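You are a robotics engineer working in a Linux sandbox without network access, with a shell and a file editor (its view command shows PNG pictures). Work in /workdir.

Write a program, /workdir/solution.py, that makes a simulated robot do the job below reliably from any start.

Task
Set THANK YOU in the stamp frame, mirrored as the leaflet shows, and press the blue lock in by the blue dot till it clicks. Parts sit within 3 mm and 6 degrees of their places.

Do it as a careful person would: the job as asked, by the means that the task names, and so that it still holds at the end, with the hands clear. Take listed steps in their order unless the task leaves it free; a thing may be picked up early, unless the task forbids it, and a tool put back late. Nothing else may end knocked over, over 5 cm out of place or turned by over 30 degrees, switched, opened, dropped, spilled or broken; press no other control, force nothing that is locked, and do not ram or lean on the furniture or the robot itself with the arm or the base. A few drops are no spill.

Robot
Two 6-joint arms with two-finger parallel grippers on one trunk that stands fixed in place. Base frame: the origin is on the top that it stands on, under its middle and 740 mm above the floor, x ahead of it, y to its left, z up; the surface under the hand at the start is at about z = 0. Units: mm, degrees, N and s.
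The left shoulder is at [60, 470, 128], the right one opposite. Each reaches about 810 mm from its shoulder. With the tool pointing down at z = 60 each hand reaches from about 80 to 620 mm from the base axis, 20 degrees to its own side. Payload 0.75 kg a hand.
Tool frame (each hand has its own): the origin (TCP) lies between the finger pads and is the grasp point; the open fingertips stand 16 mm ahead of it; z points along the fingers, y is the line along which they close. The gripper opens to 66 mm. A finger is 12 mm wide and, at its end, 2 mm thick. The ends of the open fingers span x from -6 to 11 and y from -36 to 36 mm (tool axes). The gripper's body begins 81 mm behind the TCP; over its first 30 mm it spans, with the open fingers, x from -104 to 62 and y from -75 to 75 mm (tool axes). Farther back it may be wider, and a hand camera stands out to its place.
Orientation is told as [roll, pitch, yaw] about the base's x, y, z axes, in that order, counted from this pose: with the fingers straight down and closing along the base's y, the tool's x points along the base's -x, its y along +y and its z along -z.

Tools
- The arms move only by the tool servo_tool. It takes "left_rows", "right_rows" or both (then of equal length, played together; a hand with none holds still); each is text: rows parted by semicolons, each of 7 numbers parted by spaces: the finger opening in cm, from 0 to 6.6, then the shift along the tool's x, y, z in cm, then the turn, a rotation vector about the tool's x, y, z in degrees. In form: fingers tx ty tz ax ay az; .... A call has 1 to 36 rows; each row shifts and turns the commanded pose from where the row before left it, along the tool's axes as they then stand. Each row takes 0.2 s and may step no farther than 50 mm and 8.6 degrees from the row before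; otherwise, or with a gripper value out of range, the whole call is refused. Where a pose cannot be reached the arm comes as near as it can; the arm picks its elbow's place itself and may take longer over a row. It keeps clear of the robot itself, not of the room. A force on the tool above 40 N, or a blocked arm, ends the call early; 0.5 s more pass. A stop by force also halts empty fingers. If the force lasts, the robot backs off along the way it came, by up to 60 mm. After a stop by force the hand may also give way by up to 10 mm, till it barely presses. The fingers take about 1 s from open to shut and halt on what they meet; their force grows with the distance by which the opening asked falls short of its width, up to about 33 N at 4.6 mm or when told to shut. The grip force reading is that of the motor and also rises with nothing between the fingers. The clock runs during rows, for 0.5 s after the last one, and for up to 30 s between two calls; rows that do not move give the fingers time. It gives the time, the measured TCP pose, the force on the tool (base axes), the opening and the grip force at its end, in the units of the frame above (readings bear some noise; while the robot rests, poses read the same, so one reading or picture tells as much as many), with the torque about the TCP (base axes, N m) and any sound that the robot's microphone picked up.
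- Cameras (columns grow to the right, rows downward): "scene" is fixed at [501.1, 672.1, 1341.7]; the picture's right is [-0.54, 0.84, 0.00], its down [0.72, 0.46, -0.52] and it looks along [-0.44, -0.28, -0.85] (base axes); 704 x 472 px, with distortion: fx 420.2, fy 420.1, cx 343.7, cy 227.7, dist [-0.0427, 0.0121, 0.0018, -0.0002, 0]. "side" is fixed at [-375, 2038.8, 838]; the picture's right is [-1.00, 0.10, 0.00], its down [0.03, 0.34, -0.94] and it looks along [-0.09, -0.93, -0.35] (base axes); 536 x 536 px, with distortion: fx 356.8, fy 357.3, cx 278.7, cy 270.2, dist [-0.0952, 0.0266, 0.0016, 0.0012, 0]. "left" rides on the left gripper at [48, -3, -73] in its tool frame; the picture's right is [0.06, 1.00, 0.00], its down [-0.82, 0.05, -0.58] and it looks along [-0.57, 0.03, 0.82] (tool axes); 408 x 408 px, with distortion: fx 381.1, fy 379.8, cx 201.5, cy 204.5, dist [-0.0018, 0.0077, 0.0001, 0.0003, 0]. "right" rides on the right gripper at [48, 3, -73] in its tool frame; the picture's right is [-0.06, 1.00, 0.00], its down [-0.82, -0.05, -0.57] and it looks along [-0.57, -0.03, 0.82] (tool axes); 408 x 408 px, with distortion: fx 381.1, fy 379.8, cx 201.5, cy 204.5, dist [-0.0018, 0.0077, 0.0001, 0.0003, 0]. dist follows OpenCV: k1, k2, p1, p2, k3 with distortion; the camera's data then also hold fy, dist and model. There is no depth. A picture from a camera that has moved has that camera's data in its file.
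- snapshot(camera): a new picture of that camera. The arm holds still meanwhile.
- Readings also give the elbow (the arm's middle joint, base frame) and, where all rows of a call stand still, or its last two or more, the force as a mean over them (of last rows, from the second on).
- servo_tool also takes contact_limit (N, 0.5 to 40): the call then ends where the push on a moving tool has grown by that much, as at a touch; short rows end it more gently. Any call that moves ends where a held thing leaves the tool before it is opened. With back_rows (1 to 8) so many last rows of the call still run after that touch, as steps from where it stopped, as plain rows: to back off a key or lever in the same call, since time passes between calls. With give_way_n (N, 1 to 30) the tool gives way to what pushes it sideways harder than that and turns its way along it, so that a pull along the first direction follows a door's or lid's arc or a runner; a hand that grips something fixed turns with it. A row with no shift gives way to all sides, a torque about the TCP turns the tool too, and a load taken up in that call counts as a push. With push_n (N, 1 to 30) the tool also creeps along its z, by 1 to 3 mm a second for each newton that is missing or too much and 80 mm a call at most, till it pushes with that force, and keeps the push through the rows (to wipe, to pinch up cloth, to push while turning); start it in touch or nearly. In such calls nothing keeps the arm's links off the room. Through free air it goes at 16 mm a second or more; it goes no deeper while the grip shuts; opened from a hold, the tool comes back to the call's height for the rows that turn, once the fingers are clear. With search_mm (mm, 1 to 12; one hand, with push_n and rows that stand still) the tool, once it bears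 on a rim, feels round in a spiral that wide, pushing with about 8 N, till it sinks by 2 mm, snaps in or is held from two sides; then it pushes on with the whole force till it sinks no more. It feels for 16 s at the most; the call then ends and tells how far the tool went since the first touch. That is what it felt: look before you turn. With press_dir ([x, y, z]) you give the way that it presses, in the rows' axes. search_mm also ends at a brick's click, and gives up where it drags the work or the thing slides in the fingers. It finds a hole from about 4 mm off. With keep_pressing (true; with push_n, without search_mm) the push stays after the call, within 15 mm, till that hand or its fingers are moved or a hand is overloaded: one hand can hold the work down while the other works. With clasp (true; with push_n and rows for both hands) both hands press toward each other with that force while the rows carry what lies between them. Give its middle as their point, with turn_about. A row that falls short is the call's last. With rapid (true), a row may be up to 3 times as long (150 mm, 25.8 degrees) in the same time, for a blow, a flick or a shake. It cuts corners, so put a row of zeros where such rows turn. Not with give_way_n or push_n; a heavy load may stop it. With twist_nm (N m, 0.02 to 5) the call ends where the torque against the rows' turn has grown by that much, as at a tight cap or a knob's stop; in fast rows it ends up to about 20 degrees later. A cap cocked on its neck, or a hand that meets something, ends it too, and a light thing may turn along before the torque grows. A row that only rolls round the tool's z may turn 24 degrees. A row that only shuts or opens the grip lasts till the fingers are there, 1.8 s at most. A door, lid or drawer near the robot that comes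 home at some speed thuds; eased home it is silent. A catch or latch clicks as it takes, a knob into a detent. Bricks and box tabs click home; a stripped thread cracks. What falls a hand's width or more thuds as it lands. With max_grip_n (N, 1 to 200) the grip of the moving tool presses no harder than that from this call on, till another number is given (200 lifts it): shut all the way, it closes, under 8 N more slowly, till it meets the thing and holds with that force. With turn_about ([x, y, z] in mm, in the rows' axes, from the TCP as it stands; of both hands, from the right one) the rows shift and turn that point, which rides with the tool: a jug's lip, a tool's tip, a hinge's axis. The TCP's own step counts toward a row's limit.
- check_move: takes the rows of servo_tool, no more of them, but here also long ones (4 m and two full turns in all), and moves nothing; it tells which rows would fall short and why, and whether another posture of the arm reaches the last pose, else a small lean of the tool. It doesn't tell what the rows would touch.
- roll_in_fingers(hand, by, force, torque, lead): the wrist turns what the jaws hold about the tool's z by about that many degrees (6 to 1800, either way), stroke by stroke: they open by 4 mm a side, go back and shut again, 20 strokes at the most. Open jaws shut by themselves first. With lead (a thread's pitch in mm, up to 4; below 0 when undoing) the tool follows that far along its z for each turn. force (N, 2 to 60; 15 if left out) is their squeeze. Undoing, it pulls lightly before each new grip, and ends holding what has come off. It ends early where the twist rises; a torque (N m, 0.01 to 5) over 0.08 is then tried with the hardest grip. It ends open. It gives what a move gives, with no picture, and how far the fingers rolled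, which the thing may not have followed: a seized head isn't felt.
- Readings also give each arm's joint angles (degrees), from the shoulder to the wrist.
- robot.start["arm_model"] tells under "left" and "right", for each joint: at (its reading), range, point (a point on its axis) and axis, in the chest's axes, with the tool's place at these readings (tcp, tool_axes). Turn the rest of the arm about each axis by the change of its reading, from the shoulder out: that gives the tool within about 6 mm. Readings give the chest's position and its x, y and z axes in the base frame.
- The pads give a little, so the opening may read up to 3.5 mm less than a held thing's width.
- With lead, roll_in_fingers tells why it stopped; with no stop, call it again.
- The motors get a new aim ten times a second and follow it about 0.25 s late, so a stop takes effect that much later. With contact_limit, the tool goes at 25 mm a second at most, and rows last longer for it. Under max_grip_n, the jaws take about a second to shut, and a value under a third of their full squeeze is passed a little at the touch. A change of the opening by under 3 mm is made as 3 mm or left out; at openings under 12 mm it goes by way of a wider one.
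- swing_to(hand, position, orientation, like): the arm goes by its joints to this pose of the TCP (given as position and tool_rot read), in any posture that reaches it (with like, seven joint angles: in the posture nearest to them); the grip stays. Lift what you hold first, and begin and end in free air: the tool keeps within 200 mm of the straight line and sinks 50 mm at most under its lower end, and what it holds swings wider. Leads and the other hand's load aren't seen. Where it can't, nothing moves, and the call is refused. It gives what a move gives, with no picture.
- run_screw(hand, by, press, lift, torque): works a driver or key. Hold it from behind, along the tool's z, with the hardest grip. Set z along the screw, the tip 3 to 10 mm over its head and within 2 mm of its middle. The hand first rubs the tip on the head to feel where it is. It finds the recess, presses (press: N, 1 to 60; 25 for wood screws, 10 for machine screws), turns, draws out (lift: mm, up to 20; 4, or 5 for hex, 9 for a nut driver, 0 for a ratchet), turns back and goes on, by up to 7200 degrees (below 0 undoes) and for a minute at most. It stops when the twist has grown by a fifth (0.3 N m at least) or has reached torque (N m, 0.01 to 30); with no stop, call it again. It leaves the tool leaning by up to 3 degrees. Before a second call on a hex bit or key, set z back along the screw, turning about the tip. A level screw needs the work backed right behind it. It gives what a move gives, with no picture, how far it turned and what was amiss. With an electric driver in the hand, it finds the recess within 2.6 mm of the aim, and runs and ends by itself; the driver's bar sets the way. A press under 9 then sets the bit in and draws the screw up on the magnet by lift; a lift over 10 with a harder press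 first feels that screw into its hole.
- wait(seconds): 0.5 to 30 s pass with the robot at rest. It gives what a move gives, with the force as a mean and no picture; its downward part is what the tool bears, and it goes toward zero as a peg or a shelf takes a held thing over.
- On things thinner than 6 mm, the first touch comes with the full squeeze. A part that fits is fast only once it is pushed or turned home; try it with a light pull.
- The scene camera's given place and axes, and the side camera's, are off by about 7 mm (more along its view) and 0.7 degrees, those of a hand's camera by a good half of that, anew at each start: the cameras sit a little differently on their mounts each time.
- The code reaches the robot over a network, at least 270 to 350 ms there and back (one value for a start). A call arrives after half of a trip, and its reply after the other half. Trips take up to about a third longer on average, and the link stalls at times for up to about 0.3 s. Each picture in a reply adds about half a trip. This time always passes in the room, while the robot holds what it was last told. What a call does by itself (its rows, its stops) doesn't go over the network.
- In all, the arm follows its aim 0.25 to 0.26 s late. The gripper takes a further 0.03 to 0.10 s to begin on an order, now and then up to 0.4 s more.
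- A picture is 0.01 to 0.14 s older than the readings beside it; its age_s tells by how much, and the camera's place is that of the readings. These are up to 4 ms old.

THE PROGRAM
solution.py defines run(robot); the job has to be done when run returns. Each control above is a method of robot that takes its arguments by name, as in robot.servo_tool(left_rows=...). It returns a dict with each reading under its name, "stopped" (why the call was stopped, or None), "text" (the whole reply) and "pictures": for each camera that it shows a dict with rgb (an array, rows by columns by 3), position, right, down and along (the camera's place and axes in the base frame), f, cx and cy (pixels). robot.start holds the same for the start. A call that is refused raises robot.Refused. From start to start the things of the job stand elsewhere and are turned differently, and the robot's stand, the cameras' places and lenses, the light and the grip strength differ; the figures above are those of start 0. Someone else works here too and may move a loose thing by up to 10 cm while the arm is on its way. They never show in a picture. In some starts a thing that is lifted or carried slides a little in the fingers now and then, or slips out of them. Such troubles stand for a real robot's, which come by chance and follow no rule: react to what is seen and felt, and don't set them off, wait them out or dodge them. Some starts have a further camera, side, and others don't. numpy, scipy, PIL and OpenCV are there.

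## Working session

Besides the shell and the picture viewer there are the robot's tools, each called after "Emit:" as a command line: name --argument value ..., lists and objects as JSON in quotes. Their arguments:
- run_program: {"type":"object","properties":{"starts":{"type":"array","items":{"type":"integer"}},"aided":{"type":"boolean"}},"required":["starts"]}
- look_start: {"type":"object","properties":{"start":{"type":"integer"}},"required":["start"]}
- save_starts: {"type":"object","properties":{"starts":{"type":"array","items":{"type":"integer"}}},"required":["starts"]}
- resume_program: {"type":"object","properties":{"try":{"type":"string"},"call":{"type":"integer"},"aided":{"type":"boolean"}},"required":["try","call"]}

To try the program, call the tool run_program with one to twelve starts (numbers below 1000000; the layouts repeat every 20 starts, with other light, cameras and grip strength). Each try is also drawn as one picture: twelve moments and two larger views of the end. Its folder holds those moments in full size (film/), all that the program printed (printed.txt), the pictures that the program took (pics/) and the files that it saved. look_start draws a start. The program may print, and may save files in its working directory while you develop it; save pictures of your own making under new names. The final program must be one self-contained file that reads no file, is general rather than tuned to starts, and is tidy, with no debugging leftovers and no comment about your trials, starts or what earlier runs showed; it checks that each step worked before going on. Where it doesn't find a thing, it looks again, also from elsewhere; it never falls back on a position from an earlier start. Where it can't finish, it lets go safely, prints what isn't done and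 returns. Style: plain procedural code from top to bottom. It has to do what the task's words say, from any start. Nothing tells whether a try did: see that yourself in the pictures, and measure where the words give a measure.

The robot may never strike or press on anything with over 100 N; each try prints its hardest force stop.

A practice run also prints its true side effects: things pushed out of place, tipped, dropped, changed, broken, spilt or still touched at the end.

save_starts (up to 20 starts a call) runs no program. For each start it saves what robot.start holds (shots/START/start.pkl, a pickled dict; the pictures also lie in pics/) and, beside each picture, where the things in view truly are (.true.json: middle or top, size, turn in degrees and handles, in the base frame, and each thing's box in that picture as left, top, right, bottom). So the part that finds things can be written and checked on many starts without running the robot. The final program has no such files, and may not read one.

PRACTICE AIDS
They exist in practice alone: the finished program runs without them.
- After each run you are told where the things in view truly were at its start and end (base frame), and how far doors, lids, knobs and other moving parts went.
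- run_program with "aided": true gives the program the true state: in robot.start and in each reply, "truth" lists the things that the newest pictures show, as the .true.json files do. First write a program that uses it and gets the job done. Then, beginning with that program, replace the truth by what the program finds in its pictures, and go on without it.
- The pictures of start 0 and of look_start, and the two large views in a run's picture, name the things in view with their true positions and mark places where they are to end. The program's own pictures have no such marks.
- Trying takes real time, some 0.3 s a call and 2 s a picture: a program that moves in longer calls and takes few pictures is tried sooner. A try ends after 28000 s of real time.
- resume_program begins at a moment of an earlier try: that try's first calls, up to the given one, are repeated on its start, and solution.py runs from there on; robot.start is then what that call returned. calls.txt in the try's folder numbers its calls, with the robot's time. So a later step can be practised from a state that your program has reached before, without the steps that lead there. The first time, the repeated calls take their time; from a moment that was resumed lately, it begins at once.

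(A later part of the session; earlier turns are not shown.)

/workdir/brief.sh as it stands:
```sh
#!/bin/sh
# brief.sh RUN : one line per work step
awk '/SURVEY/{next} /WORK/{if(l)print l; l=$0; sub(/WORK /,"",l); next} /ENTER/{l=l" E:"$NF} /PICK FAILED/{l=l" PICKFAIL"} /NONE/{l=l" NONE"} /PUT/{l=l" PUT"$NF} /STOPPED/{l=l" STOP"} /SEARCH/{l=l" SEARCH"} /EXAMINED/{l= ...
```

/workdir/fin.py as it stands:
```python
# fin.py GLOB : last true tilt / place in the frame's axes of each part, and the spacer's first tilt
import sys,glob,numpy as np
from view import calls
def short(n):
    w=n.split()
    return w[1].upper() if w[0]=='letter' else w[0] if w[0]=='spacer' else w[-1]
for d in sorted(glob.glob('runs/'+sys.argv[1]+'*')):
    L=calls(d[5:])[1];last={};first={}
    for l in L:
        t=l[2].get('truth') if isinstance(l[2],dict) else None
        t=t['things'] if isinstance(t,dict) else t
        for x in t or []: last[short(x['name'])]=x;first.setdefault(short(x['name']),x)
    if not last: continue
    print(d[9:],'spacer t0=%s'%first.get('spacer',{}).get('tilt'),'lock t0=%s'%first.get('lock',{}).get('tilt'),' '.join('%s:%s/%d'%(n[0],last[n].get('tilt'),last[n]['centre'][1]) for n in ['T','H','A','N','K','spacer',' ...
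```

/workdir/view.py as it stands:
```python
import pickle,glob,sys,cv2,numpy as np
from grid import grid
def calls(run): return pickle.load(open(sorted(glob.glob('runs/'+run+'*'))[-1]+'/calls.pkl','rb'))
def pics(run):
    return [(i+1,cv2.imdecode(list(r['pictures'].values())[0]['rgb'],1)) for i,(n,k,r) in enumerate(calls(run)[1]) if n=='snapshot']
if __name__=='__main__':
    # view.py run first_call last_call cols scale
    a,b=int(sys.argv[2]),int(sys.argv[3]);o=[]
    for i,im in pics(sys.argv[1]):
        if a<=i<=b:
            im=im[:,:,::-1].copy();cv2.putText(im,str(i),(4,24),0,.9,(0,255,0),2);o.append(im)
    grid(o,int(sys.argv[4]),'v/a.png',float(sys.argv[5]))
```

Emit:
run_program --starts '[100,101,102,105,109,113,116,119,115,103,106,117]' --aided true

```text
start 100: the program ran to its end; ended at 651 s after 300 calls; force stops 0; side effects: none; picture: runs/019_start100/film.png
truly, at the start (base frame, mm): letter u block middle [494.0, 59.0, 29.0], turned -6.0 degrees; letter o block middle [428.0, -172.0, 29.0], turned -119.0 degrees; letter y block middle [361.0, -197.0, 29.0], turned -13.0 degrees; spacer block middle [445.0, 99.0, 26.0], turned 57.0 degrees; letter k block middle [191.0, -207.0, 17.0], turned -16.0 degrees; letter n block middle [346.0, 259.0, 29.0], turned 82.0 degrees; letter a block middle [409.0, 53.0, 29.0], turned -164.0 degrees; letter h block middle [435.0, 145.0, 29.0], turned -82.0 degrees; letter t block middle [485.0, -15.0, 29.0], turned 173.0 degrees; type lock middle [421.0, -30.0, 20.0], turned 109.0 degrees; letter l block middle [360.0, -120.0, 29.0], turned -82.0 degrees; letter e block middle [360.0, 180.0, 29.0], turned -82.0 degrees; stamp frame middle [280.0, 30.0, 25.0], turned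 -90.0 degrees; letter w block middle [435.0, -85.0, 29.0], turned -86.0 degrees; type board middle [355.0, 30.0, 10.0], turned -90.0 degrees; yellow tea towel middle [363.0, -392.0, 8.0], its own corners [[211.0, -347.0, 1.0], [213.0, -478.0, 1.0], [258.0, -437.0, 6.0], [424.0, -284.0, 1.0]], 35% lying open
truly, at the end (base frame, mm): letter u block middle [280.0, 101.0, 41.0], turned -90.0 degrees; letter o block middle [280.0, 78.0, 41.0], turned -90.0 degrees; letter y block middle [280.0, 54.0, 41.0], turned -90.0 degrees; spacer block middle [280.0, 36.0, 38.0], turned -90.0 degrees; letter k block middle [280.0, 21.0, 41.0], turned -90.0 degrees; letter n block middle [280.0, 0.0, 41.0], turned -90.0 degrees; letter a block middle [280.0, -23.0, 41.0], turned -90.0 degrees; letter h block middle [280.0, -45.0, 41.0], turned -90.0 degrees; letter t block middle [280.0, -64.0, 41.0], turned -90.0 degrees; type lock middle [280.0, 121.0, 39.0], turned 90.0 degrees; yellow tea towel middle [363.0, -392.0, 8.0], its own corners [[211.0, -347.0, 1.0], [213.0, -478.0, 1.0], [258.0, -437.0, 6.0], [424.0, -284.0, 1.0]], 35% lying open; letter e block middle [360.0, 180.0, 29.0], turned -82.0 degrees; orange t-shirt middle [131.0, 728.0, 32.0], its own corners (two of the hem, then the upper outer ends) [[136.0, 649.0, 1.0], [127.0, 721.0, 1.0], [229.0, 777.0, 1.0], [54.0, 673.0, 1.0]], the middle of its top edge [153.0, 812.0, 5.0], 20% lying open; letter l block middle [360.0, -120.0, 29.0], turned -82.0 degrees; letter w block middle [435.0, -85.0, 29.0], turned -86.0 degrees
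THANK YOU is set and the lock has clicked.
calls 300 pics 100 cpu 95

start 101: the program ran to its end; ended at 829 s after 393 calls; force stops 0; side effects: none; picture: runs/019_start101/film.png
truly, at the start (base frame, mm): letter u block middle [383.0, 224.0, 29.0], turned -175.0 degrees; letter o block middle [446.0, -190.0, 29.0], turned 15.0 degrees; letter y block middle [492.0, -1.0, 29.0], turned 155.0 degrees; spacer block middle [362.0, 29.0, 26.0], turned 95.0 degrees; letter k block middle [203.0, -79.0, 17.0], turned -8.0 degrees; letter n block middle [285.0, 293.0, 29.0], turned 28.0 degrees; letter a block middle [418.0, 134.0, 29.0], turned 23.0 degrees; letter h block middle [446.0, 187.0, 29.0], turned -34.0 degrees; letter t block middle [494.0, 100.0, 29.0], turned 12.0 degrees; type lock middle [456.0, 46.0, 20.0], turned 22.0 degrees; letter e block middle [360.0, 180.0, 29.0], turned -82.0 degrees; letter l block middle [360.0, -120.0, 29.0], turned -82.0 degrees; stamp frame middle [280.0, 30.0, 25.0], turned -90.0 degrees; letter w block middle [435.0, -85.0, 29.0], turned -86.0 degrees; type board middle [355.0, 30.0, 10.0], turned -90.0 degrees; leaflet middle [625.0, 30.0, 133.0], turned -90.0 degrees
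truly, at the end (base frame, mm): letter u block middle [282.0, 101.0, 41.0], turned -91.0 degrees; letter o block middle [281.0, 78.0, 41.0], turned 89.0 degrees; letter y block middle [281.0, 54.0, 41.0], turned -91.0 degrees; spacer block middle [281.0, 36.0, 38.0], turned 89.0 degrees; letter k block middle [281.0, 21.0, 41.0], turned -91.0 degrees; letter n block middle [280.0, 0.0, 41.0], turned 89.0 degrees; letter a block middle [280.0, -23.0, 41.0], turned -91.0 degrees; letter h block middle [280.0, -45.0, 41.0], turned -91.0 degrees; letter t block middle [279.0, -64.0, 41.0], turned -91.0 degrees; type lock middle [282.0, 121.0, 39.0], turned 89.0 degrees; yellow tea towel middle [363.0, -392.0, 8.0], its own corners [[211.0, -347.0, 1.0], [213.0, -478.0, 1.0], [258.0, -437.0, 6.0], [424.0, -284.0, 1.0]], 35% lying open; letter e block middle [360.0, 179.0, 29.0], turned -82.0 degrees; orange t-shirt middle [131.0, 728.0, 32.0], its own corners (two of the hem, then the upper outer ends) [[136.0, 649.0, 1.0], [127.0, 721.0, 1.0], [229.0, 777.0, 1.0], [54.0, 673.0, 1.0]], the middle of its top edge [153.0, 812.0, 5.0], 20% lying open; letter l block middle [360.0, -121.0, 29.0], turned -82.0 degrees; letter w block middle [435.0, -86.0, 29.0], turned -86.0 degrees
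THANK YOU is set and the lock has clicked.
calls 393 pics 130 cpu 141

start 102: the program ran to its end; ended at 936 s after 446 calls; force stops 0; side effects: none; picture: runs/019_start102/film.png
truly, at the start (base frame, mm): letter u block middle [432.0, 185.0, 29.0], turned 25.0 degrees; letter o block middle [409.0, -129.0, 29.0], turned -79.0 degrees; letter y block middle [456.0, -8.0, 29.0], turned -93.0 degrees; spacer block middle [414.0, -19.0, 26.0], turned -118.0 degrees; letter k block middle [317.0, -270.0, 10.0], turned 71.0 degrees; letter n block middle [341.0, 275.0, 29.0], turned 175.0 degrees; letter a block middle [482.0, 144.0, 29.0], turned -25.0 degrees; letter h block middle [386.0, 77.0, 29.0], turned -170.0 degrees; letter t block middle [472.0, 90.0, 29.0], turned 172.0 degrees; type lock middle [430.0, 89.0, 20.0], turned 30.0 degrees; letter l block middle [360.0, -120.0, 29.0], turned -82.0 degrees; letter e block middle [360.0, 180.0, 29.0], turned -82.0 degrees; letter w block middle [435.0, -85.0, 29.0], turned -86.0 degrees; stamp frame middle [280.0, 30.0, 25.0], turned -90.0 degrees; type board middle [355.0, 30.0, 10.0], turned -90.0 degrees; leaflet middle [623.0, 32.0, 133.0], turned -91.0 degrees
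truly, at the end (base frame, mm): letter u block middle [283.0, 100.0, 41.0], turned -91.0 degrees; letter o block middle [283.0, 77.0, 41.0], turned -91.0 degrees; letter y block middle [282.0, 53.0, 41.0], turned -91.0 degrees; letter k block middle [282.0, 20.0, 41.0], turned -91.0 degrees; letter n block middle [282.0, 0.0, 41.0], turned 89.0 degrees; letter a block middle [281.0, -23.0, 41.0], turned -91.0 degrees; letter h block middle [281.0, -45.0, 41.0], turned -91.0 degrees; letter t block middle [281.0, -64.0, 41.0], turned -91.0 degrees; type lock middle [283.0, 120.0, 39.0], turned 89.0 degrees; yellow tea towel middle [363.0, -392.0, 8.0], its own corners [[211.0, -347.0, 1.0], [213.0, -478.0, 1.0], [258.0, -437.0, 6.0], [424.0, -284.0, 1.0]], 35% lying open; letter e block middle [360.0, 179.0, 29.0], turned -82.0 degrees; orange t-shirt middle [131.0, 728.0, 32.0], its own corners (two of the hem, then the upper outer ends) [[136.0, 649.0, 1.0], [127.0, 721.0, 1.0], [229.0, 777.0, 1.0], [54.0, 673.0, 1.0]], the middle of its top edge [153.0, 812.0, 5.0], 20% lying open; letter l block middle [360.0, -121.0, 29.0], turned -82.0 degrees; letter w block middle [435.0, -86.0, 29.0], turned -86.0 degrees
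THANK YOU is set and the lock has clicked.
calls 446 pics 146 cpu 168

start 105: the program ran to its end; ended at 785 s after 358 calls; force stops 0; side effects: none; picture: runs/019_start105/film.png
truly, at the start (base frame, mm): letter u block middle [367.0, 235.0, 29.0], turned 93.0 degrees; letter o block middle [452.0, 51.0, 29.0], turned 38.0 degrees; letter y block middle [458.0, -136.0, 29.0], turned -5.0 degrees; spacer block middle [487.0, 196.0, 26.0], turned 144.0 degrees; letter k block middle [192.0, -115.0, 17.0], turned -164.0 degrees; letter n block middle [349.0, 90.0, 29.0], turned 167.0 degrees; letter a block middle [461.0, -180.0, 29.0], turned -168.0 degrees; letter h block middle [403.0, 86.0, 29.0], turned 70.0 degrees; letter t block middle [476.0, 151.0, 29.0], turned 180.0 degrees; type lock middle [433.0, -10.0, 20.0], turned 113.0 degrees; letter e block middle [360.0, 180.0, 29.0], turned -82.0 degrees; stamp frame middle [280.0, 30.0, 25.0], turned -90.0 degrees; type board middle [355.0, 30.0, 10.0], turned -90.0 degrees; letter l block middle [360.0, -120.0, 29.0], turned -82.0 degrees; letter w block middle [435.0, -85.0, 29.0], turned -86.0 degrees; leaflet middle [632.0, 108.0, 133.0], turned -90.0 degrees
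truly, at the end (base frame, mm): letter u block middle [282.0, 100.0, 41.0], turned -90.0 degrees; letter o block middle [282.0, 77.0, 41.0], turned -90.0 degrees; letter y block middle [281.0, 53.0, 41.0], turned -90.0 degrees; spacer block middle [281.0, 36.0, 38.0], turned -90.0 degrees; letter k block middle [281.0, 20.0, 41.0], turned -90.0 degrees; letter n block middle [281.0, 0.0, 41.0], turned 90.0 degrees; letter a block middle [281.0, -23.0, 41.0], turned -90.0 degrees; letter h block middle [281.0, -45.0, 41.0], turned 90.0 degrees; letter t block middle [281.0, -64.0, 41.0], turned -90.0 degrees; type lock middle [282.0, 120.0, 39.0], turned -90.0 degrees; yellow tea towel middle [363.0, -392.0, 8.0], its own corners [[211.0, -347.0, 1.0], [213.0, -478.0, 1.0], [258.0, -437.0, 6.0], [424.0, -284.0, 1.0]], 35% lying open; letter e block middle [360.0, 179.0, 29.0], turned -82.0 degrees; orange t-shirt middle [131.0, 728.0, 32.0], its own corners (two of the hem, then the upper outer ends) [[136.0, 649.0, 1.0], [127.0, 721.0, 1.0], [229.0, 777.0, 1.0], [54.0, 673.0, 1.0]], the middle of its top edge [153.0, 812.0, 5.0], 20% lying open; letter l block middle [360.0, -121.0, 29.0], turned -82.0 degrees; letter w block middle [435.0, -86.0, 29.0], turned -86.0 degrees
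THANK YOU is set and the lock has clicked.
calls 358 pics 116 cpu 117

start 109: the program ran to its end; ended at 789 s after 372 calls; force stops 0; side effects: none; picture: runs/019_start109/film.png
truly, at the start (base frame, mm): letter u block middle [450.0, 31.0, 29.0], turned -83.0 degrees; letter o block middle [409.0, -187.0, 29.0], turned -58.0 degrees; letter y block middle [490.0, 83.0, 29.0], turned -20.0 degrees; spacer block middle [388.0, 129.0, 26.0], turned 80.0 degrees; letter k block middle [247.0, -219.0, 29.0], turned -96.0 degrees; letter n block middle [283.0, 212.0, 29.0], turned 108.0 degrees; letter a block middle [471.0, -134.0, 29.0], turned 27.0 degrees; letter h block middle [477.0, -25.0, 29.0], turned -80.0 degrees; letter t block middle [390.0, 58.0, 29.0], turned -30.0 degrees; type lock middle [423.0, -46.0, 20.0], turned -93.0 degrees; letter e block middle [360.0, 180.0, 29.0], turned -82.0 degrees; letter l block middle [360.0, -120.0, 29.0], turned -82.0 degrees; stamp frame middle [280.0, 30.0, 25.0], turned -90.0 degrees; type board middle [355.0, 30.0, 10.0], turned -90.0 degrees; letter w block middle [435.0, -85.0, 29.0], turned -86.0 degrees; yellow tea towel middle [363.0, -392.0, 8.0], its own corners [[211.0, -347.0, 1.0], [213.0, -478.0, 1.0], [258.0, -437.0, 6.0], [424.0, -284.0, 1.0]], 35% lying open
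truly, at the end (base frame, mm): letter u block middle [284.0, 98.0, 41.0], turned -91.0 degrees; letter o block middle [283.0, 75.0, 41.0], turned 89.0 degrees; letter y block middle [283.0, 51.0, 41.0], turned -91.0 degrees; spacer block middle [283.0, 33.0, 38.0], turned 89.0 degrees; letter k block middle [282.0, 18.0, 41.0], turned -91.0 degrees; letter n block middle [282.0, -3.0, 41.0], turned -91.0 degrees; letter a block middle [282.0, -26.0, 41.0], turned -91.0 degrees; letter h block middle [282.0, -48.0, 41.0], turned 89.0 degrees; letter t block middle [282.0, -67.0, 41.0], turned -91.0 degrees; type lock middle [284.0, 118.0, 39.0], turned 89.0 degrees; yellow tea towel middle [363.0, -392.0, 8.0], its own corners [[211.0, -347.0, 1.0], [213.0, -478.0, 1.0], [258.0, -437.0, 6.0], [424.0, -284.0, 1.0]], 35% lying open; letter e block middle [361.0, 177.0, 29.0], turned -82.0 degrees; orange t-shirt middle [131.0, 728.0, 32.0], its own corners (two of the hem, then the upper outer ends) [[136.0, 649.0, 1.0], [127.0, 721.0, 1.0], [229.0, 777.0, 1.0], [54.0, 673.0, 1.0]], the middle of its top edge [153.0, 812.0, 5.0], 20% lying open; letter l block middle [362.0, -123.0, 29.0], turned -82.0 degrees; letter w block middle [437.0, -88.0, 29.0], turned -86.0 degrees
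THANK YOU is set and the lock has clicked.
calls 372 pics 120 cpu 130

start 113: the program ran to its end; ended at 626 s after 285 calls; force stops 0; side effects: none; picture: runs/019_start113/film.png
truly, at the start (base frame, mm): letter u block middle [355.0, 245.0, 29.0], turned -86.0 degrees; letter o block middle [432.0, -208.0, 29.0], turned -95.0 degrees; letter y block middle [486.0, 49.0, 29.0], turned 89.0 degrees; spacer block middle [363.0, 38.0, 26.0], turned -166.0 degrees; letter k block middle [276.0, -217.0, 29.0], turned 130.0 degrees; letter n block middle [350.0, 129.0, 29.0], turned -168.0 degrees; letter a block middle [458.0, -132.0, 29.0], turned -5.0 degrees; letter h block middle [487.0, 129.0, 29.0], turned 106.0 degrees; letter t block middle [440.0, 130.0, 29.0], turned 166.0 degrees; type lock middle [392.0, 82.0, 20.0], turned -118.0 degrees; letter l block middle [360.0, -120.0, 29.0], turned -82.0 degrees; letter w block middle [435.0, -85.0, 29.0], turned -86.0 degrees; letter e block middle [360.0, 180.0, 29.0], turned -82.0 degrees; stamp frame middle [280.0, 30.0, 25.0], turned -90.0 degrees; type board middle [355.0, 30.0, 10.0], turned -90.0 degrees; yellow tea towel middle [363.0, -392.0, 8.0], its own corners [[211.0, -347.0, 1.0], [213.0, -478.0, 1.0], [258.0, -437.0, 6.0], [424.0, -284.0, 1.0]], 35% lying open
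truly, at the end (base frame, mm): letter u block middle [281.0, 101.0, 41.0], turned -90.0 degrees; letter o block middle [281.0, 78.0, 41.0], turned -90.0 degrees; letter y block middle [281.0, 54.0, 41.0], turned -90.0 degrees; spacer block middle [281.0, 36.0, 38.0], turned -90.0 degrees; letter k block middle [281.0, 21.0, 41.0], turned -90.0 degrees; letter n block middle [281.0, 0.0, 41.0], turned 90.0 degrees; letter a block middle [281.0, -23.0, 41.0], turned -90.0 degrees; letter h block middle [281.0, -45.0, 41.0], turned -90.0 degrees; letter t block middle [282.0, -64.0, 41.0], turned -90.0 degrees; type lock middle [281.0, 121.0, 39.0], turned -90.0 degrees; yellow tea towel middle [363.0, -392.0, 8.0], its own corners [[211.0, -347.0, 1.0], [213.0, -478.0, 1.0], [258.0, -437.0, 6.0], [424.0, -284.0, 1.0]], 35% lying open; letter e block middle [360.0, 180.0, 29.0], turned -82.0 degrees; orange t-shirt middle [131.0, 728.0, 32.0], its own corners (two of the hem, then the upper outer ends) [[136.0, 649.0, 1.0], [127.0, 721.0, 1.0], [229.0, 777.0, 1.0], [54.0, 673.0, 1.0]], the middle of its top edge [153.0, 812.0, 5.0], 20% lying open; letter l block middle [360.0, -120.0, 29.0], turned -82.0 degrees; letter w block middle [435.0, -85.0, 29.0], turned -86.0 degrees
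THANK YOU is set and the lock has clicked.
calls 285 pics 96 cpu 100

start 116: the program ran to its end; ended at 842 s after 381 calls; force stops 0; side effects: none; picture: runs/019_start116/film.png
truly, at the start (base frame, mm): letter u block middle [382.0, 232.0, 29.0], turned -10.0 degrees; letter o block middle [364.0, -210.0, 29.0], turned 80.0 degrees; letter y block middle [512.0, -70.0, 16.0], turned 180.0 degrees; spacer block middle [370.0, 46.0, 26.0], turned 36.0 degrees; letter k block middle [195.0, -214.0, 17.0], turned 72.0 degrees; letter n block middle [304.0, 232.0, 29.0], turned -75.0 degrees; letter a block middle [464.0, 166.0, 29.0], turned 125.0 degrees; letter h block middle [446.0, -8.0, 29.0], turned 161.0 degrees; letter t block middle [433.0, 106.0, 29.0], turned 2.0 degrees; type lock middle [475.0, 75.0, 20.0], turned 162.0 degrees; letter l block middle [360.0, -120.0, 29.0], turned -82.0 degrees; stamp frame middle [280.0, 30.0, 25.0], turned -90.0 degrees; letter w block middle [435.0, -85.0, 29.0], turned -86.0 degrees; type board middle [355.0, 30.0, 10.0], turned -90.0 degrees; letter e block middle [360.0, 180.0, 29.0], turned -82.0 degrees; leaflet middle [625.0, 30.0, 133.0], turned -90.0 degrees
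truly, at the end (base frame, mm): letter u block middle [282.0, 101.0, 41.0], turned -91.0 degrees; letter o block middle [282.0, 78.0, 41.0], turned -91.0 degrees; letter y block middle [282.0, 54.0, 41.0], turned -91.0 degrees; spacer block middle [281.0, 37.0, 38.0], turned 89.0 degrees; letter k block middle [281.0, 21.0, 41.0], turned -91.0 degrees; letter n block middle [280.0, 1.0, 41.0], turned 89.0 degrees; letter a block middle [280.0, -22.0, 41.0], turned -91.0 degrees; letter h block middle [280.0, -44.0, 41.0], turned 89.0 degrees; letter t block middle [279.0, -63.0, 41.0], turned -91.0 degrees; type lock middle [282.0, 121.0, 39.0], turned -91.0 degrees; yellow tea towel middle [363.0, -392.0, 8.0], its own corners [[211.0, -347.0, 1.0], [213.0, -478.0, 1.0], [258.0, -437.0, 6.0], [424.0, -284.0, 1.0]], 35% lying open; letter e block middle [360.0, 180.0, 29.0], turned -82.0 degrees; orange t-shirt middle [131.0, 728.0, 32.0], its own corners (two of the hem, then the upper outer ends) [[136.0, 649.0, 1.0], [127.0, 721.0, 1.0], [229.0, 777.0, 1.0], [54.0, 673.0, 1.0]], the middle of its top edge [153.0, 812.0, 5.0], 20% lying open; letter l block middle [360.0, -120.0, 29.0], turned -82.0 degrees; letter w block middle [435.0, -85.0, 29.0], turned -86.0 degrees
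THANK YOU is set and the lock has clicked.
calls 381 pics 126 cpu 127

start 119: the program ran to its end; ended at 999 s after 436 calls; force stops 0; side effects: none; picture: runs/019_start119/film.png
truly, at the start (base frame, mm): letter u block middle [383.0, 88.0, 29.0], turned -94.0 degrees; letter o block middle [438.0, -164.0, 29.0], turned 28.0 degrees; letter y block middle [449.0, 180.0, 29.0], turned 133.0 degrees; spacer block middle [396.0, -256.0, 14.0], turned -144.0 degrees; letter k block middle [228.0, -134.0, 29.0], turned 174.0 degrees; letter n block middle [319.0, 256.0, 29.0], turned 149.0 degrees; letter a block middle [352.0, 318.0, 17.0], turned -154.0 degrees; letter h block middle [517.0, -81.0, 17.0], turned 0.0 degrees; letter t block middle [513.0, 141.0, 13.0], turned -180.0 degrees; type lock middle [458.0, 38.0, 20.0], turned -137.0 degrees; letter e block middle [360.0, 180.0, 29.0], turned -82.0 degrees; letter l block middle [360.0, -120.0, 29.0], turned -82.0 degrees; stamp frame middle [280.0, 30.0, 25.0], turned -90.0 degrees; letter w block middle [435.0, -85.0, 29.0], turned -86.0 degrees; type board middle [355.0, 30.0, 10.0], turned -90.0 degrees; leaflet middle [625.0, 30.0, 133.0], turned -90.0 degrees
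truly, at the end (base frame, mm): letter u block middle [282.0, 101.0, 41.0], turned -90.0 degrees; letter o block middle [282.0, 78.0, 41.0], turned 90.0 degrees; letter y block middle [282.0, 54.0, 41.0], turned -90.0 degrees; letter k block middle [282.0, 21.0, 41.0], turned -90.0 degrees; letter n block middle [281.0, 0.0, 41.0], turned -90.0 degrees; letter a block middle [282.0, -23.0, 41.0], turned -90.0 degrees; letter h block middle [281.0, -45.0, 41.0], turned -90.0 degrees; letter t block middle [281.0, -64.0, 41.0], turned -90.0 degrees; type lock middle [282.0, 121.0, 39.0], turned -90.0 degrees; yellow tea towel middle [363.0, -392.0, 8.0], its own corners [[211.0, -347.0, 1.0], [213.0, -478.0, 1.0], [258.0, -437.0, 6.0], [424.0, -284.0, 1.0]], 35% lying open; letter e block middle [360.0, 180.0, 29.0], turned -82.0 degrees; orange t-shirt middle [131.0, 728.0, 32.0], its own corners (two of the hem, then the upper outer ends) [[135.0, 649.0, 1.0], [127.0, 721.0, 1.0], [229.0, 777.0, 1.0], [54.0, 673.0, 1.0]], the middle of its top edge [153.0, 812.0, 5.0], 20% lying open; letter w block middle [435.0, -85.0, 29.0], turned -86.0 degrees
THANK YOU is set and the lock has clicked.
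calls 436 pics 145 cpu 163

start 115: the program ran to its end; ended at 987 s after 446 calls; force stops 0; side effects: none; picture: runs/019_start115/film.png
truly, at the start (base frame, mm): letter u block middle [472.0, 74.0, 29.0], turned 53.0 degrees; letter o block middle [512.0, -87.0, 17.0], turned 180.0 degrees; letter y block middle [370.0, -226.0, 29.0], turned 12.0 degrees; spacer block middle [513.0, -9.0, 19.0], turned 96.0 degrees; letter k block middle [218.0, -99.0, 29.0], turned 0.0 degrees; letter n block middle [299.0, 257.0, 29.0], turned -171.0 degrees; letter a block middle [465.0, 165.0, 29.0], turned -80.0 degrees; letter h block middle [430.0, 114.0, 29.0], turned 92.0 degrees; letter t block middle [385.0, 241.0, 29.0], turned -36.0 degrees; type lock middle [452.0, -21.0, 20.0], turned 168.0 degrees; letter l block middle [360.0, -120.0, 29.0], turned -82.0 degrees; letter e block middle [360.0, 180.0, 29.0], turned -82.0 degrees; letter w block middle [435.0, -85.0, 29.0], turned -86.0 degrees; stamp frame middle [280.0, 30.0, 25.0], turned -90.0 degrees; type board middle [355.0, 30.0, 10.0], turned -90.0 degrees; leaflet middle [625.0, 30.0, 133.0], turned -90.0 degrees
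truly, at the end (base frame, mm): letter u block middle [279.0, 101.0, 41.0], turned -90.0 degrees; letter o block middle [279.0, 78.0, 41.0], turned 90.0 degrees; letter y block middle [279.0, 54.0, 41.0], turned -90.0 degrees; letter k block middle [279.0, 21.0, 41.0], turned -90.0 degrees; letter n block middle [279.0, 0.0, 41.0], turned 90.0 degrees; letter a block middle [279.0, -23.0, 41.0], turned -90.0 degrees; letter h block middle [279.0, -45.0, 41.0], turned 90.0 degrees; letter t block middle [279.0, -64.0, 41.0], turned -90.0 degrees; type lock middle [279.0, 121.0, 39.0], turned 90.0 degrees; yellow tea towel middle [363.0, -392.0, 8.0], its own corners [[211.0, -347.0, 1.0], [213.0, -478.0, 1.0], [258.0, -437.0, 6.0], [424.0, -284.0, 1.0]], 35% lying open; letter e block middle [360.0, 180.0, 29.0], turned -82.0 degrees; orange t-shirt middle [131.0, 728.0, 32.0], its own corners (two of the hem, then the upper outer ends) [[136.0, 649.0, 1.0], [127.0, 721.0, 1.0], [229.0, 777.0, 1.0], [54.0, 673.0, 1.0]], the middle of its top edge [153.0, 812.0, 5.0], 20% lying open; letter l block middle [360.0, -120.0, 29.0], turned -82.0 degrees; letter w block middle [435.0, -85.0, 29.0], turned -86.0 degrees
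THANK YOU is set and the lock has clicked.
calls 446 pics 148 cpu 167

start 103: the program ran to its end; ended at 814 s after 373 calls; force stops 0; side effects: none; picture: runs/019_start103/film.png
truly, at the start (base frame, mm): letter u block middle [355.0, 245.0, 29.0], turned -86.0 degrees; letter o block middle [367.0, 33.0, 29.0], turned 158.0 degrees; letter y block middle [407.0, -187.0, 29.0], turned -137.0 degrees; spacer block middle [397.0, -72.0, 26.0], turned 16.0 degrees; letter k block middle [342.0, -36.0, 29.0], turned 42.0 degrees; letter n block middle [230.0, 8.0, 29.0], turned 178.0 degrees; letter a block middle [361.0, 333.0, 12.0], turned 38.0 degrees; letter h block middle [428.0, -23.0, 29.0], turned -120.0 degrees; letter t block middle [472.0, 85.0, 29.0], turned -80.0 degrees; type lock middle [386.0, 83.0, 20.0], turned 145.0 degrees; letter e block middle [360.0, 180.0, 29.0], turned -82.0 degrees; letter l block middle [360.0, -120.0, 29.0], turned -82.0 degrees; letter w block middle [435.0, -85.0, 29.0], turned -86.0 degrees; stamp frame middle [280.0, 30.0, 25.0], turned -90.0 degrees; type board middle [355.0, 30.0, 10.0], turned -90.0 degrees; leaflet middle [622.0, -49.0, 133.0], turned -90.0 degrees
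truly, at the end (base frame, mm): letter u block middle [281.0, 101.0, 41.0], turned -91.0 degrees; letter o block middle [280.0, 78.0, 41.0], turned 89.0 degrees; letter y block middle [280.0, 54.0, 41.0], turned -91.0 degrees; spacer block middle [280.0, 36.0, 38.0], turned -91.0 degrees; letter k block middle [279.0, 21.0, 41.0], turned -91.0 degrees; letter n block middle [280.0, 0.0, 41.0], turned 89.0 degrees; letter a block middle [279.0, -23.0, 41.0], turned -91.0 degrees; letter h block middle [279.0, -45.0, 41.0], turned 89.0 degrees; letter t block middle [279.0, -64.0, 41.0], turned -91.0 degrees; type lock middle [281.0, 121.0, 39.0], turned -91.0 degrees; yellow tea towel middle [363.0, -392.0, 8.0], its own corners [[211.0, -347.0, 1.0], [213.0, -478.0, 1.0], [258.0, -437.0, 6.0], [424.0, -284.0, 1.0]], 35% lying open; letter e block middle [360.0, 179.0, 29.0], turned -82.0 degrees; orange t-shirt middle [131.0, 728.0, 32.0], its own corners (two of the hem, then the upper outer ends) [[136.0, 649.0, 1.0], [127.0, 721.0, 1.0], [229.0, 777.0, 1.0], [54.0, 673.0, 1.0]], the middle of its top edge [153.0, 812.0, 5.0], 20% lying open; letter l block middle [360.0, -121.0, 29.0], turned -82.0 degrees; letter w block middle [435.0, -86.0, 29.0], turned -86.0 degrees
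THANK YOU is set and the lock has clicked.
calls 373 pics 123 cpu 142

start 106: the program ran to its end; ended at 733 s after 330 calls; force stops 0; side effects: none; picture: runs/019_start106/film.png
truly, at the start (base frame, mm): letter u block middle [352.0, -81.0, 29.0], turned -74.0 degrees; letter o block middle [518.0, -42.0, 14.0], turned -100.0 degrees; letter y block middle [433.0, -12.0, 29.0], turned -100.0 degrees; spacer block middle [401.0, -87.0, 26.0], turned 178.0 degrees; letter k block middle [197.0, -231.0, 17.0], turned 103.0 degrees; letter n block middle [307.0, 196.0, 29.0], turned 30.0 degrees; letter a block middle [432.0, 186.0, 29.0], turned 78.0 degrees; letter h block middle [462.0, 107.0, 29.0], turned -46.0 degrees; letter t block middle [419.0, -178.0, 29.0], turned 122.0 degrees; type lock middle [477.0, 153.0, 20.0], turned 1.0 degrees; letter l block middle [360.0, -120.0, 29.0], turned -82.0 degrees; letter e block middle [360.0, 180.0, 29.0], turned -82.0 degrees; stamp frame middle [280.0, 30.0, 25.0], turned -90.0 degrees; letter w block middle [435.0, -85.0, 29.0], turned -86.0 degrees; type board middle [355.0, 30.0, 10.0], turned -90.0 degrees; yellow tea towel middle [363.0, -392.0, 8.0], its own corners [[211.0, -347.0, 1.0], [213.0, -478.0, 1.0], [258.0, -437.0, 6.0], [424.0, -284.0, 1.0]], 35% lying open
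truly, at the end (base frame, mm): letter u block middle [282.0, 101.0, 41.0], turned -91.0 degrees; letter o block middle [282.0, 78.0, 41.0], turned -90.0 degrees; letter y block middle [282.0, 54.0, 41.0], turned -90.0 degrees; letter k block middle [281.0, 21.0, 41.0], turned -90.0 degrees; letter n block middle [281.0, 1.0, 41.0], turned -90.0 degrees; letter a block middle [281.0, -22.0, 41.0], turned -90.0 degrees; letter h block middle [281.0, -44.0, 41.0], turned 90.0 degrees; letter t block middle [281.0, -63.0, 41.0], turned -90.0 degrees; type lock middle [282.0, 121.0, 39.0], turned 89.0 degrees; yellow tea towel middle [363.0, -392.0, 8.0], its own corners [[211.0, -347.0, 1.0], [213.0, -478.0, 1.0], [258.0, -437.0, 6.0], [424.0, -284.0, 1.0]], 35% lying open; letter e block middle [360.0, 180.0, 29.0], turned -82.0 degrees; orange t-shirt middle [131.0, 728.0, 32.0], its own corners (two of the hem, then the upper outer ends) [[136.0, 649.0, 1.0], [127.0, 721.0, 1.0], [229.0, 777.0, 1.0], [54.0, 673.0, 1.0]], the middle of its top edge [153.0, 812.0, 5.0], 20% lying open; letter l block middle [360.0, -120.0, 29.0], turned -82.0 degrees; letter w block middle [435.0, -85.0, 29.0], turned -86.0 degrees
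THANK YOU is set and the lock has clicked.
calls 330 pics 113 cpu 124

start 117: the program ran to its end; ended at 932 s after 422 calls; force stops 0; side effects: none; picture: runs/019_start117/film.png
truly, at the start (base frame, mm): letter u block middle [474.0, 182.0, 29.0], turned 78.0 degrees; letter o block middle [383.0, -194.0, 29.0], turned -147.0 degrees; letter y block middle [517.0, 67.0, 12.0], turned 73.0 degrees; spacer block middle [426.0, 62.0, 26.0], turned -111.0 degrees; letter k block middle [273.0, -270.0, 10.0], turned -138.0 degrees; letter n block middle [290.0, 210.0, 29.0], turned -86.0 degrees; letter a block middle [481.0, -118.0, 29.0], turned -79.0 degrees; letter h block middle [452.0, -24.0, 29.0], turned 136.0 degrees; letter t block middle [455.0, 120.0, 29.0], turned -169.0 degrees; type lock middle [391.0, -4.0, 20.0], turned 174.0 degrees; letter l block middle [360.0, -120.0, 29.0], turned -82.0 degrees; letter e block middle [360.0, 180.0, 29.0], turned -82.0 degrees; letter w block middle [435.0, -85.0, 29.0], turned -86.0 degrees; stamp frame middle [280.0, 30.0, 25.0], turned -90.0 degrees; type board middle [355.0, 30.0, 10.0], turned -90.0 degrees; leaflet middle [632.0, 40.0, 133.0], turned -90.0 degrees
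truly, at the end (base frame, mm): letter u block middle [283.0, 101.0, 41.0], turned -91.0 degrees; letter o block middle [282.0, 78.0, 41.0], turned -91.0 degrees; letter y block middle [282.0, 54.0, 41.0], turned -91.0 degrees; spacer block middle [282.0, 36.0, 38.0], turned -91.0 degrees; letter k block middle [281.0, 21.0, 41.0], turned -91.0 degrees; letter n block middle [281.0, 0.0, 41.0], turned 89.0 degrees; letter a block middle [281.0, -23.0, 41.0], turned -91.0 degrees; letter h block middle [281.0, -45.0, 41.0], turned 89.0 degrees; letter t block middle [281.0, -64.0, 41.0], turned -91.0 degrees; type lock middle [283.0, 121.0, 39.0], turned 89.0 degrees; yellow tea towel middle [363.0, -392.0, 8.0], its own corners [[211.0, -347.0, 1.0], [213.0, -478.0, 1.0], [258.0, -437.0, 6.0], [424.0, -284.0, 1.0]], 35% lying open; letter e block middle [360.0, 179.0, 29.0], turned -82.0 degrees; orange t-shirt middle [131.0, 728.0, 32.0], its own corners (two of the hem, then the upper outer ends) [[136.0, 649.0, 1.0], [127.0, 721.0, 1.0], [229.0, 777.0, 1.0], [54.0, 673.0, 1.0]], the middle of its top edge [153.0, 812.0, 5.0], 20% lying open; letter l block middle [360.0, -121.0, 29.0], turned -82.0 degrees; letter w block middle [435.0, -86.0, 29.0], turned -86.0 degrees
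THANK YOU is set and the lock has clicked.
calls 422 pics 139 cpu 157
```

```bash
cd /workdir && cp solution.py data/sol_019.py; python fin.py 'runs/019_*' 2>&1 | head -40; for s in 100 101 102 103 105 106 109 113 115 116 117 119; do echo -n "$s: "; ./brief.sh 019_start$s | sed 's/^\[\([0-9]*\)\] \([a-zA-Z]*\) \([0-9]*\) .*t=[0-9]*/\1:\2/' | grep -v "E:True c[0-9]*$" | tr '\n' '|' | cut -c1-700; echo; done
```

```text
100: 181:spacer|183:Y PICKFAIL|250:lock PUT0.0 c9|288:lock|290:lock PRESS snap']|

101: 125:N PICKFAIL|147:K PUT0.0 REACH c4|205:spacer|207:spacer|267:lock PUT1.0 c9|283:lock PUT0.0 c9|321:lock PRESS|330:lock PUT1.0 c9|346:lock PUT0.0 c9|381:lock|383:lock PRESS snap']|

102: 140:K EXAM|148:K PUT1.0 c4|166:K PUT0.0 c4|202:spacer PUT0.0 c5|219:spacer PUT0.0 c5|258:spacer|315:lock PUT1.0 c9|331:lock PUT0.0 c9|366:lock|368:lock PRESS|377:lock PUT1.0 c9|397:lock SEARCH|399:lock PUT0.0 c9|434:lock|437:lock PRESS snap']|

103: 109:A EXAM|111:A EXAM|116:A PUT0.0 c2|210:spacer|267:lock PUT0.0 c9|304:lock PRESS|314:lock PUT1.0 c9|330:lock PUT0.0 c9|363:lock PRESS snap']|

105: 196:spacer|256:lock PUT0.0 c9|290:lock PRESS|300:lock PUT1.0 c9|315:lock PUT0.0 c9|349:lock PRESS snap']|

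106: 143:K EXAM|145:K PICKFAIL|148:K EXAM|153:K SEARCH|196:spacer|218:O PUT1.0 c7|233:O PUT0.0 c7|287:lock PUT0.0 c9|321:lock PRESS snap']|

109: 252:lock PUT1.0 c9|268:lock PUT0.0 c9|301:lock PRESS|311:lock PUT1.0 c9|328:lock PUT0.0 c9|363:lock PRESS snap']|

113: 241:lock PUT0.0 c9|275:lock PRESS snap']|

115: 87:H PICKFAIL|167:spacer PICKFAIL|174:spacer SEARCH|176:spacer PUT1.0 c5|193:spacer PUT0.0 c5|229:spacer|249:O EXAM PUT1.0 c7|276:O EXAM|284:O PUT0.0 c7|334:U|337:lock PUT1.0 c9|356:lock PUT0.0 c9|373:lock E:False PUT0.0 c9|399:lock PUT0.0 c9|436:lock PRESS snap']|

116: 107:H|165:spacer SEARCH|186:Y EXAM PUT1.0 c6|215:Y EXAM|221:Y PUT0.0 c6|300:lock SEARCH|303:lock PUT1.0 c9|320:lock PUT1.0 c9|338:lock PUT0.0 c9|372:lock PRESS snap']|

117: 105:H|147:K EXAM|154:K PUT0.0 c4|207:Y EXAM PUT1.0 c6|235:Y EXAM|239:Y PUT0.0 c6|314:lock PUT0.0 c9|352:lock PRESS|361:lock PUT1.0 c9|377:lock PUT0.0 c9|413:lock PRESS snap']|

119: 67:T EXAM PUT1.0 c0|103:T EXAM PUT1.0 c0|133:T EXAM|138:T PUT0.0 c0|174:H EXAM|183:H PUT1.0 c1|199:H PUT0.0 c1|370:lock PUT1.0 c9|392:lock PUT0.0 c9|427:lock PRESS snap']|
```

```bash
cd /workdir && cat fin.py; python fin.py '019_*' 2>&1 | head -40
```

```text
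# fin.py GLOB : last true tilt / place in the frame's axes of each part, and the spacer's first tilt
import sys,glob,numpy as np
from view import calls
def short(n):
    w=n.split()
    return w[1].upper() if w[0]=='letter' else w[0] if w[0]=='spacer' else w[-1]
for d in sorted(glob.glob('runs/'+sys.argv[1]+'*')):
    L=calls(d[5:])[1];last={};first={}
    for l in L:
        t=l[2].get('truth') if isinstance(l[2],dict) else None
        t=t['things'] if isinstance(t,dict) else t
        for x in t or []: last[short(x['name'])]=x;first.setdefault(short(x['name']),x)
    if not last: continue
    print(d[9:],'spacer t0=%s'%first.get('spacer',{}).get('tilt'),'lock t0=%s'%first.get('lock',{}).get('tilt'),' '.join('%s:%s/%d'%(n[0],last[n].get('tilt'),last[n]['centre'][1]) for n in ['T','H','A','N','K','spacer','Y','O','U','lock'] if n in last).replace('.0',''))
start100 spacer t0=0 lock t0=90 T:0/-64 H:0/-45 A:0/-23 N:0/0 K:0/21 s:0/36 Y:0/54 O:0/78 U:0/101 l:0/121
start101 spacer t0=0 lock t0=90 T:0/-64 H:0/-45 A:0/-23 N:0/0 K:0/21 s:0/36 Y:0/54 O:0/78 U:0/101 l:0/121
start102 spacer t0=0 lock t0=90 T:0/-64 H:0/-45 A:0/-23 N:0/0 K:0/20 s:0/36 Y:0/53 O:0/77 U:0/100 l:0/120
start103 spacer t0=0 lock t0=90 T:0/-64 H:0/-45 A:0/-23 N:0/0 K:0/21 s:0/36 Y:0/54 O:0/78 U:0/101 l:0/121
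start105 spacer t0=0 lock t0=90 T:0/-64 H:0/-45 A:0/-23 N:0/0 K:0/20 s:0/36 Y:0/53 O:0/77 U:0/100 l:0/120
start106 spacer t0=0 lock t0=90 T:0/-63 H:0/-44 A:0/-22 N:0/1 K:0/21 s:0/37 Y:0/54 O:0/78 U:0/101 l:0/121
start109 spacer t0=0 lock t0=90 T:0/-67 H:0/-48 A:0/-26 N:0/-3 K:0/18 s:0/33 Y:0/51 O:0/75 U:0/98 l:0/118
start113 spacer t0=0 lock t0=90 T:0/-64 H:0/-45 A:0/-23 N:0/0 K:0/21 s:0/36 Y:0/54 O:0/78 U:0/101 l:0/121
start115 spacer t0=67 lock t0=90 T:0/-64 H:0/-45 A:0/-23 N:0/0 K:0/21 s:90/36 Y:0/54 O:0/78 U:0/101 l:0/121
start116 spacer t0=0 lock t0=90 T:0/-63 H:0/-44 A:0/-22 N:0/1 K:0/21 s:0/37 Y:0/54 O:0/78 U:0/101 l:0/121
start117 spacer t0=0 lock t0=90 T:0/-64 H:0/-45 A:0/-23 N:0/0 K:0/21 s:0/36 Y:0/54 O:0/78 U:0/101 l:0/121
start119 spacer t0=0 lock t0=90 T:0/-64 H:0/-45 A:0/-23 N:0/0 K:0/21 s:0/36 Y:0/54 O:0/78 U:0/101 l:0/121
```

```bash
cd /workdir && cat seg.sh tr.py | head -40; ./seg.sh 019_start115 160 232 | cut -c1-260 | head -90
```

```text
#!/bin/sh
# seg.sh RUN lo hi
awk -F'[][]' -v a=$2 -v b=$3 '$2>=a && $2<=b' runs/$1*/dbg.txt | sed 's/  */ /g; s/\[ /[/g; s/\. / /g; s/\.\]/]/g' | cut -c1-170
# tr.py RUN T,H,spacer,lock,frame,board call... : truth at calls
import sys
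from view import calls
L=calls(sys.argv[1])[1]
ids=[]
for a in sys.argv[3:]:
    if '-' in a: lo,hi=map(int,a.split('-'));ids+=[i+1 for i,l in enumerate(L) if l[0]=='snapshot' and lo<=i+1<=hi]
    else: ids.append(int(a))
def short(n):
    w=n.split()
    return w[1].upper() if w[0]=='letter' else w[0] if w[0]=='spacer' else w[-1]
want=sys.argv[2].split(',')
for i in ids:
    t=L[i-1][2].get('truth');t=t['things'] if isinstance(t,dict) else t
    s='; '.join(('%s %s y%s t%s'%(short(x['name']),x['centre'],x.get('yaw'),x.get('tilt'))).replace('.0','').replace(', ',' ') for x in sorted(t or [],key=lambda x:x['name']) if short(x['name']) in want or want==['all'])
    if s: print(i,s)
[160] grip 0.75 change [0.1 -0 -0.4 -0 0 0 ] at [-3.3 -0 2.2] w 26.9
[161] glide [287 29 62] miss [-0.3 0.3 -0.9 -0.1 -0.1 -0.3] F [4 7 6]
[162] grip 0.80 change [0 0 -0 -0 -0 -0] at [-3.3 -0 2.2] w 26.9
[162] line_up True [-7.3 -0.7 17.3 0.1 -0.1 -0.2]
[163] glide [286 29 46] miss [0.1 -0.2 -0.6 -0.3 0.1 -0.2] F [0 3 5]
[164] glide [286 20 44] miss [-0.6 1.8 -0.5 0.4 0.2 -0 ] F [12 29 0]
[164] ENTER True
[165] fingers 41 -> 40.8
[166] glide [286 22 70] miss [1.3 -0.3 -0.3 0.1 -0.4 0 ] F [-2 -2 -10]
[167] RELEASED count 5 
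[167] WORK spacer 0 spacer[520 -13.5 19 ] ln23 s0.85 t=340
[167] grasp spacer[520 -13.5 19 ] ln23 s0.85 left ax0 tilt 46 c0.5 dinf s18.4 off [0 2]
[168] swing right err [-0 2.8 -0.1 -0 0.1 -0 ]
[169] travel right [0 -15 105 0 90 0] err [0 -0.1 -0.1 -0.4 0.1 0.1] tcp [340 -471 234]
[170] travel left [-63 47 55 47 66 -86] err [-0.1 0.2 -0.6 -0.5 0.3 0.4] tcp [457 -10 84]
[171] grasp spacer[521.2 -13 18.8] ln25 s0.67 left ax0 tilt 48 c0.1 dinf s18.4 off [0 4]
[172] glide [504 -15 34] miss [0.3 0.1 -0.5 -0.2 0.1 -0.1] F [-14 25 2]
[173] PICK FAILED
[174] glide [460 -20 74] miss [-0.7 -0.1 -2.1 -0.2 0.4 0 ] F [14 -26 -4]
[174] WORK spacer 1 None t=360
[174] SEARCH spacer
[175] travel left [-47 33 55 -7 54 -154] err [0.1 -0 0 -0.2 -0 -0 ] tcp [479 -12 197]
[176] WORK spacer 2 spacer[516.8 -13.3 14.2] ln0 s0.74 t=365
[176] grasp spacer[516.8 -13.3 14.2] ln0 s0.74 right ax0 tilt 30 c0.2 dinf s6.7 off [-2.5 2 ]
[177] travel left [0 -15 105 0 90 0] err [0.1 0.1 -0.4 0 0.3 0 ] tcp [341 470 235]
[178] travel right [55 43 58 -25 62 -125] err [0 0.2 -0.4 0 0.2 0.1] tcp [472 -18 76]
[179] grasp spacer[521.1 -14.4 21.3] ln26 s0.90 right ax0 tilt 34 c-0.7 dinf s19.5 off [0 0]
[180] glide [510 -15 39] miss [0.9 -0 -0.4 0.1 0.2 -0 ] F [-15 -21 2]
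[182] glide [521 -15 22] miss [0.3 0.3 -0 0.2 -0.1 -0 ] F [-17 -25 0]
[183] fingers 0 -> 10.9
[184] glide [521 -15 89] miss [-0.1 0 -0.7 0.2 -0.1 0.2] F [-3 -3 -9]
[185] grip 0.59 change [0.6 -0.2 0 -0 0 -0 ] at [0.3 -0.2 -0.2] w 10.9
[187] travel right [55 42 51 4 82 143] err [0 0.2 -0 0.3 0.2 -0 ] tcp [365 1 90]
[188] grip 0.56 change [0.1 0.1 0.5 -0.1 -0 -0 ] at [0.4 -0.1 0.3] w 10.9
[188] PUT [373 8 26] turns 1.0
[189] glide [373 7 34] miss [0.3 -0.3 0.1 -0.2 0.1 -0.1] F [3 6 5]
[190] glide [373 7 24] miss [0.8 0.3 3.3 0.1 -0.1 -0.2] F [10 15 15]
[191] fingers 25 -> 24.8
[192] glide [374 2 71] miss [0.4 0.3 0.8 0.3 -0.2 -0.2] F [-2 -3 -10]
[193] RELEASED count 5 
[193] WORK spacer 3 spacer[373.7 8.5 28.4] ln1 s0.84 t=410
[193] grasp spacer[373.7 8.5 28.4] ln1 s0.84 left ax1 tilt 1 c1.0 d1.1 s6.0 off [2.5 4 ]
[194] swing right err [-0 2.8 -0.2 -0 0.4 0 ]
[195] travel right [0 -15 105 0 90 0] err [-0.1 0.1 -0.3 -0.2 0.3 -0.3] tcp [341 -471 234]
[196] travel left [-57 45 47 2 90 118] err [0.1 0.3 -0.7 -0 0.2 0.1] tcp [365 14 89]
[197] grasp spacer[374.6 8.6 27.5] ln0 s0.84 left ax1 tilt 0 c0.0 d1.1 s6.0 off [2.5 4 ]
[198] glide [372 9 46] miss [0.7 0.5 -2.3 0 0.1 0.3] F [-4 7 1]
[200] glide [371 9 30] miss [0.4 -0.1 0.2 -0 0.2 -0 ] F [17 -25 -2]
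[201] fingers 0 -> 26.9
[202] glide [371 9 88] miss [0.1 0.1 -0.5 -0.2 -0.3 0 ] F [-1 0 -8]
[203] grip 0.60 change [-6.4 0 -8.1 0 -0 -0 ] at [-4.2 0 -3.9] w 26.9
[203] PUT [373 28 26] turns 0.0
[204] glide [377 28 30] miss [-0.4 -1 1.5 -0.2 0.1 0.1] F [4 -8 12]
[205] glide [377 28 20] miss [0.9 -1.5 10.6 -0.8 -0.5 -0.1] F [7 -10 21]
[206] glide [377 28 19] miss [1.7 -2 12.2 -0.9 -0.7 -0 ] F [1 -3 21]
[207] glide [377 28 17] miss [2.4 -2.9 13 -1.2 -0.9 0.3] F [4 -7 22]
[208] fingers 41 -> 40.8
[209] glide [377 28 70] miss [0.5 0.2 -0.3 -0.3 -0.2 0 ] F [-1 0 -8]
[210] RELEASED count 5 
[210] WORK spacer 4 spacer[380.9 24.5 26.3] ln0 s0.43 t=447
[210] grasp spacer[380.9 24.5 26.3] ln0 s0.43 left ax1 tilt 0 c0.0 d1.2 s6.0 off [2.5 4 ]
[211] swing left err [0 2.8 -0.2 -0 0.1 0 ]
[212] travel left [-55 43 52 1 88 114] err [-0 0.1 -0.1 -0.1 0.1 0.3] tcp [371 31 86]
[213] grasp spacer[382.2 24.4 27.4] ln0 s0.84 left ax1 tilt 0 c0.0 d1.2 s6.0 off [2.5 4 ]
[214] glide [380 24 46] miss [-0 0.7 -1 0.2 -0.1 0.2] F [3 -3 6]
[216] glide [379 25 30] miss [-1.1 -0.6 0.3 -0 0.2 -0.2] F [15 -22 -1]
[217] fingers 0 -> 26.9
[218] glide [377 25 88] miss [0.3 -0.9 0.3 -0.1 0.2 -0 ] F [-1 0 -9]
[219] grip 0.56 change [-0.1 -0.2 -0.2 0.1 0 -0.1] at [3.6 -0.2 4.1] w 26.9
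[221] travel left [-62 26 77 1 79 -158] err [-0.1 -0 0 0.1 -0.1 -0 ] tcp [282 57 102]
[222] grip 0.81 change [0.5 0.2 -0.6 0 0 -0.1] at [4.1 -0.1 3.5] w 26.9
[223] glide [286 47 60] miss [0.6 0.2 0.3 -0.2 -0.1 0.3] F [2 -3 6]
[224] grip 0.80 change [0 0 -0.1 0 -0 -0 ] at [4.1 -0 3.3] w 26.9
[224] line_up True [-7.1 0.5 17.9 0.1 -0.1 0.2]
[225] glide [287 47 44] miss [-0.1 0.4 -0.7 0.3 0.5 0.1] F [1 -2 5]
[226] glide [286 38 42] miss [0.7 1.3 0.6 0.3 0 0.1] F [-7 15 2]
[226] ENTER True
[227] fingers 41 -> 41.1
[228] glide [287 38 70] miss [-0.6 -1.6 1.8 -0.3 -0.2 -0.1] F [-0 1 -8]
[229] RELEASED count 5 
[229] WORK spacer 5 spacer[286.4 35.9 38.1] ln0 s0.47 t=484
[230] travel left [-55 21 86 -22 60 -141] err [0 -0 -0.2 0 0.2 0 ] tcp [293 22 119]
[231] WORK Y 0 Y[375.6 -227.2 28.7] ln0 s0.69 t=488
[231] grasp Y[375.6 -227.2 28.7] ln0 s0.69 right ax1 tilt 7 c0.2 d0.2 s6.0 off [2.5 4 ]
[232] travel left [0 -15 105 0 90 0] err [0.2 0 -0.4 -0.1 0.3 -0 ] tcp [340 470 235]
```

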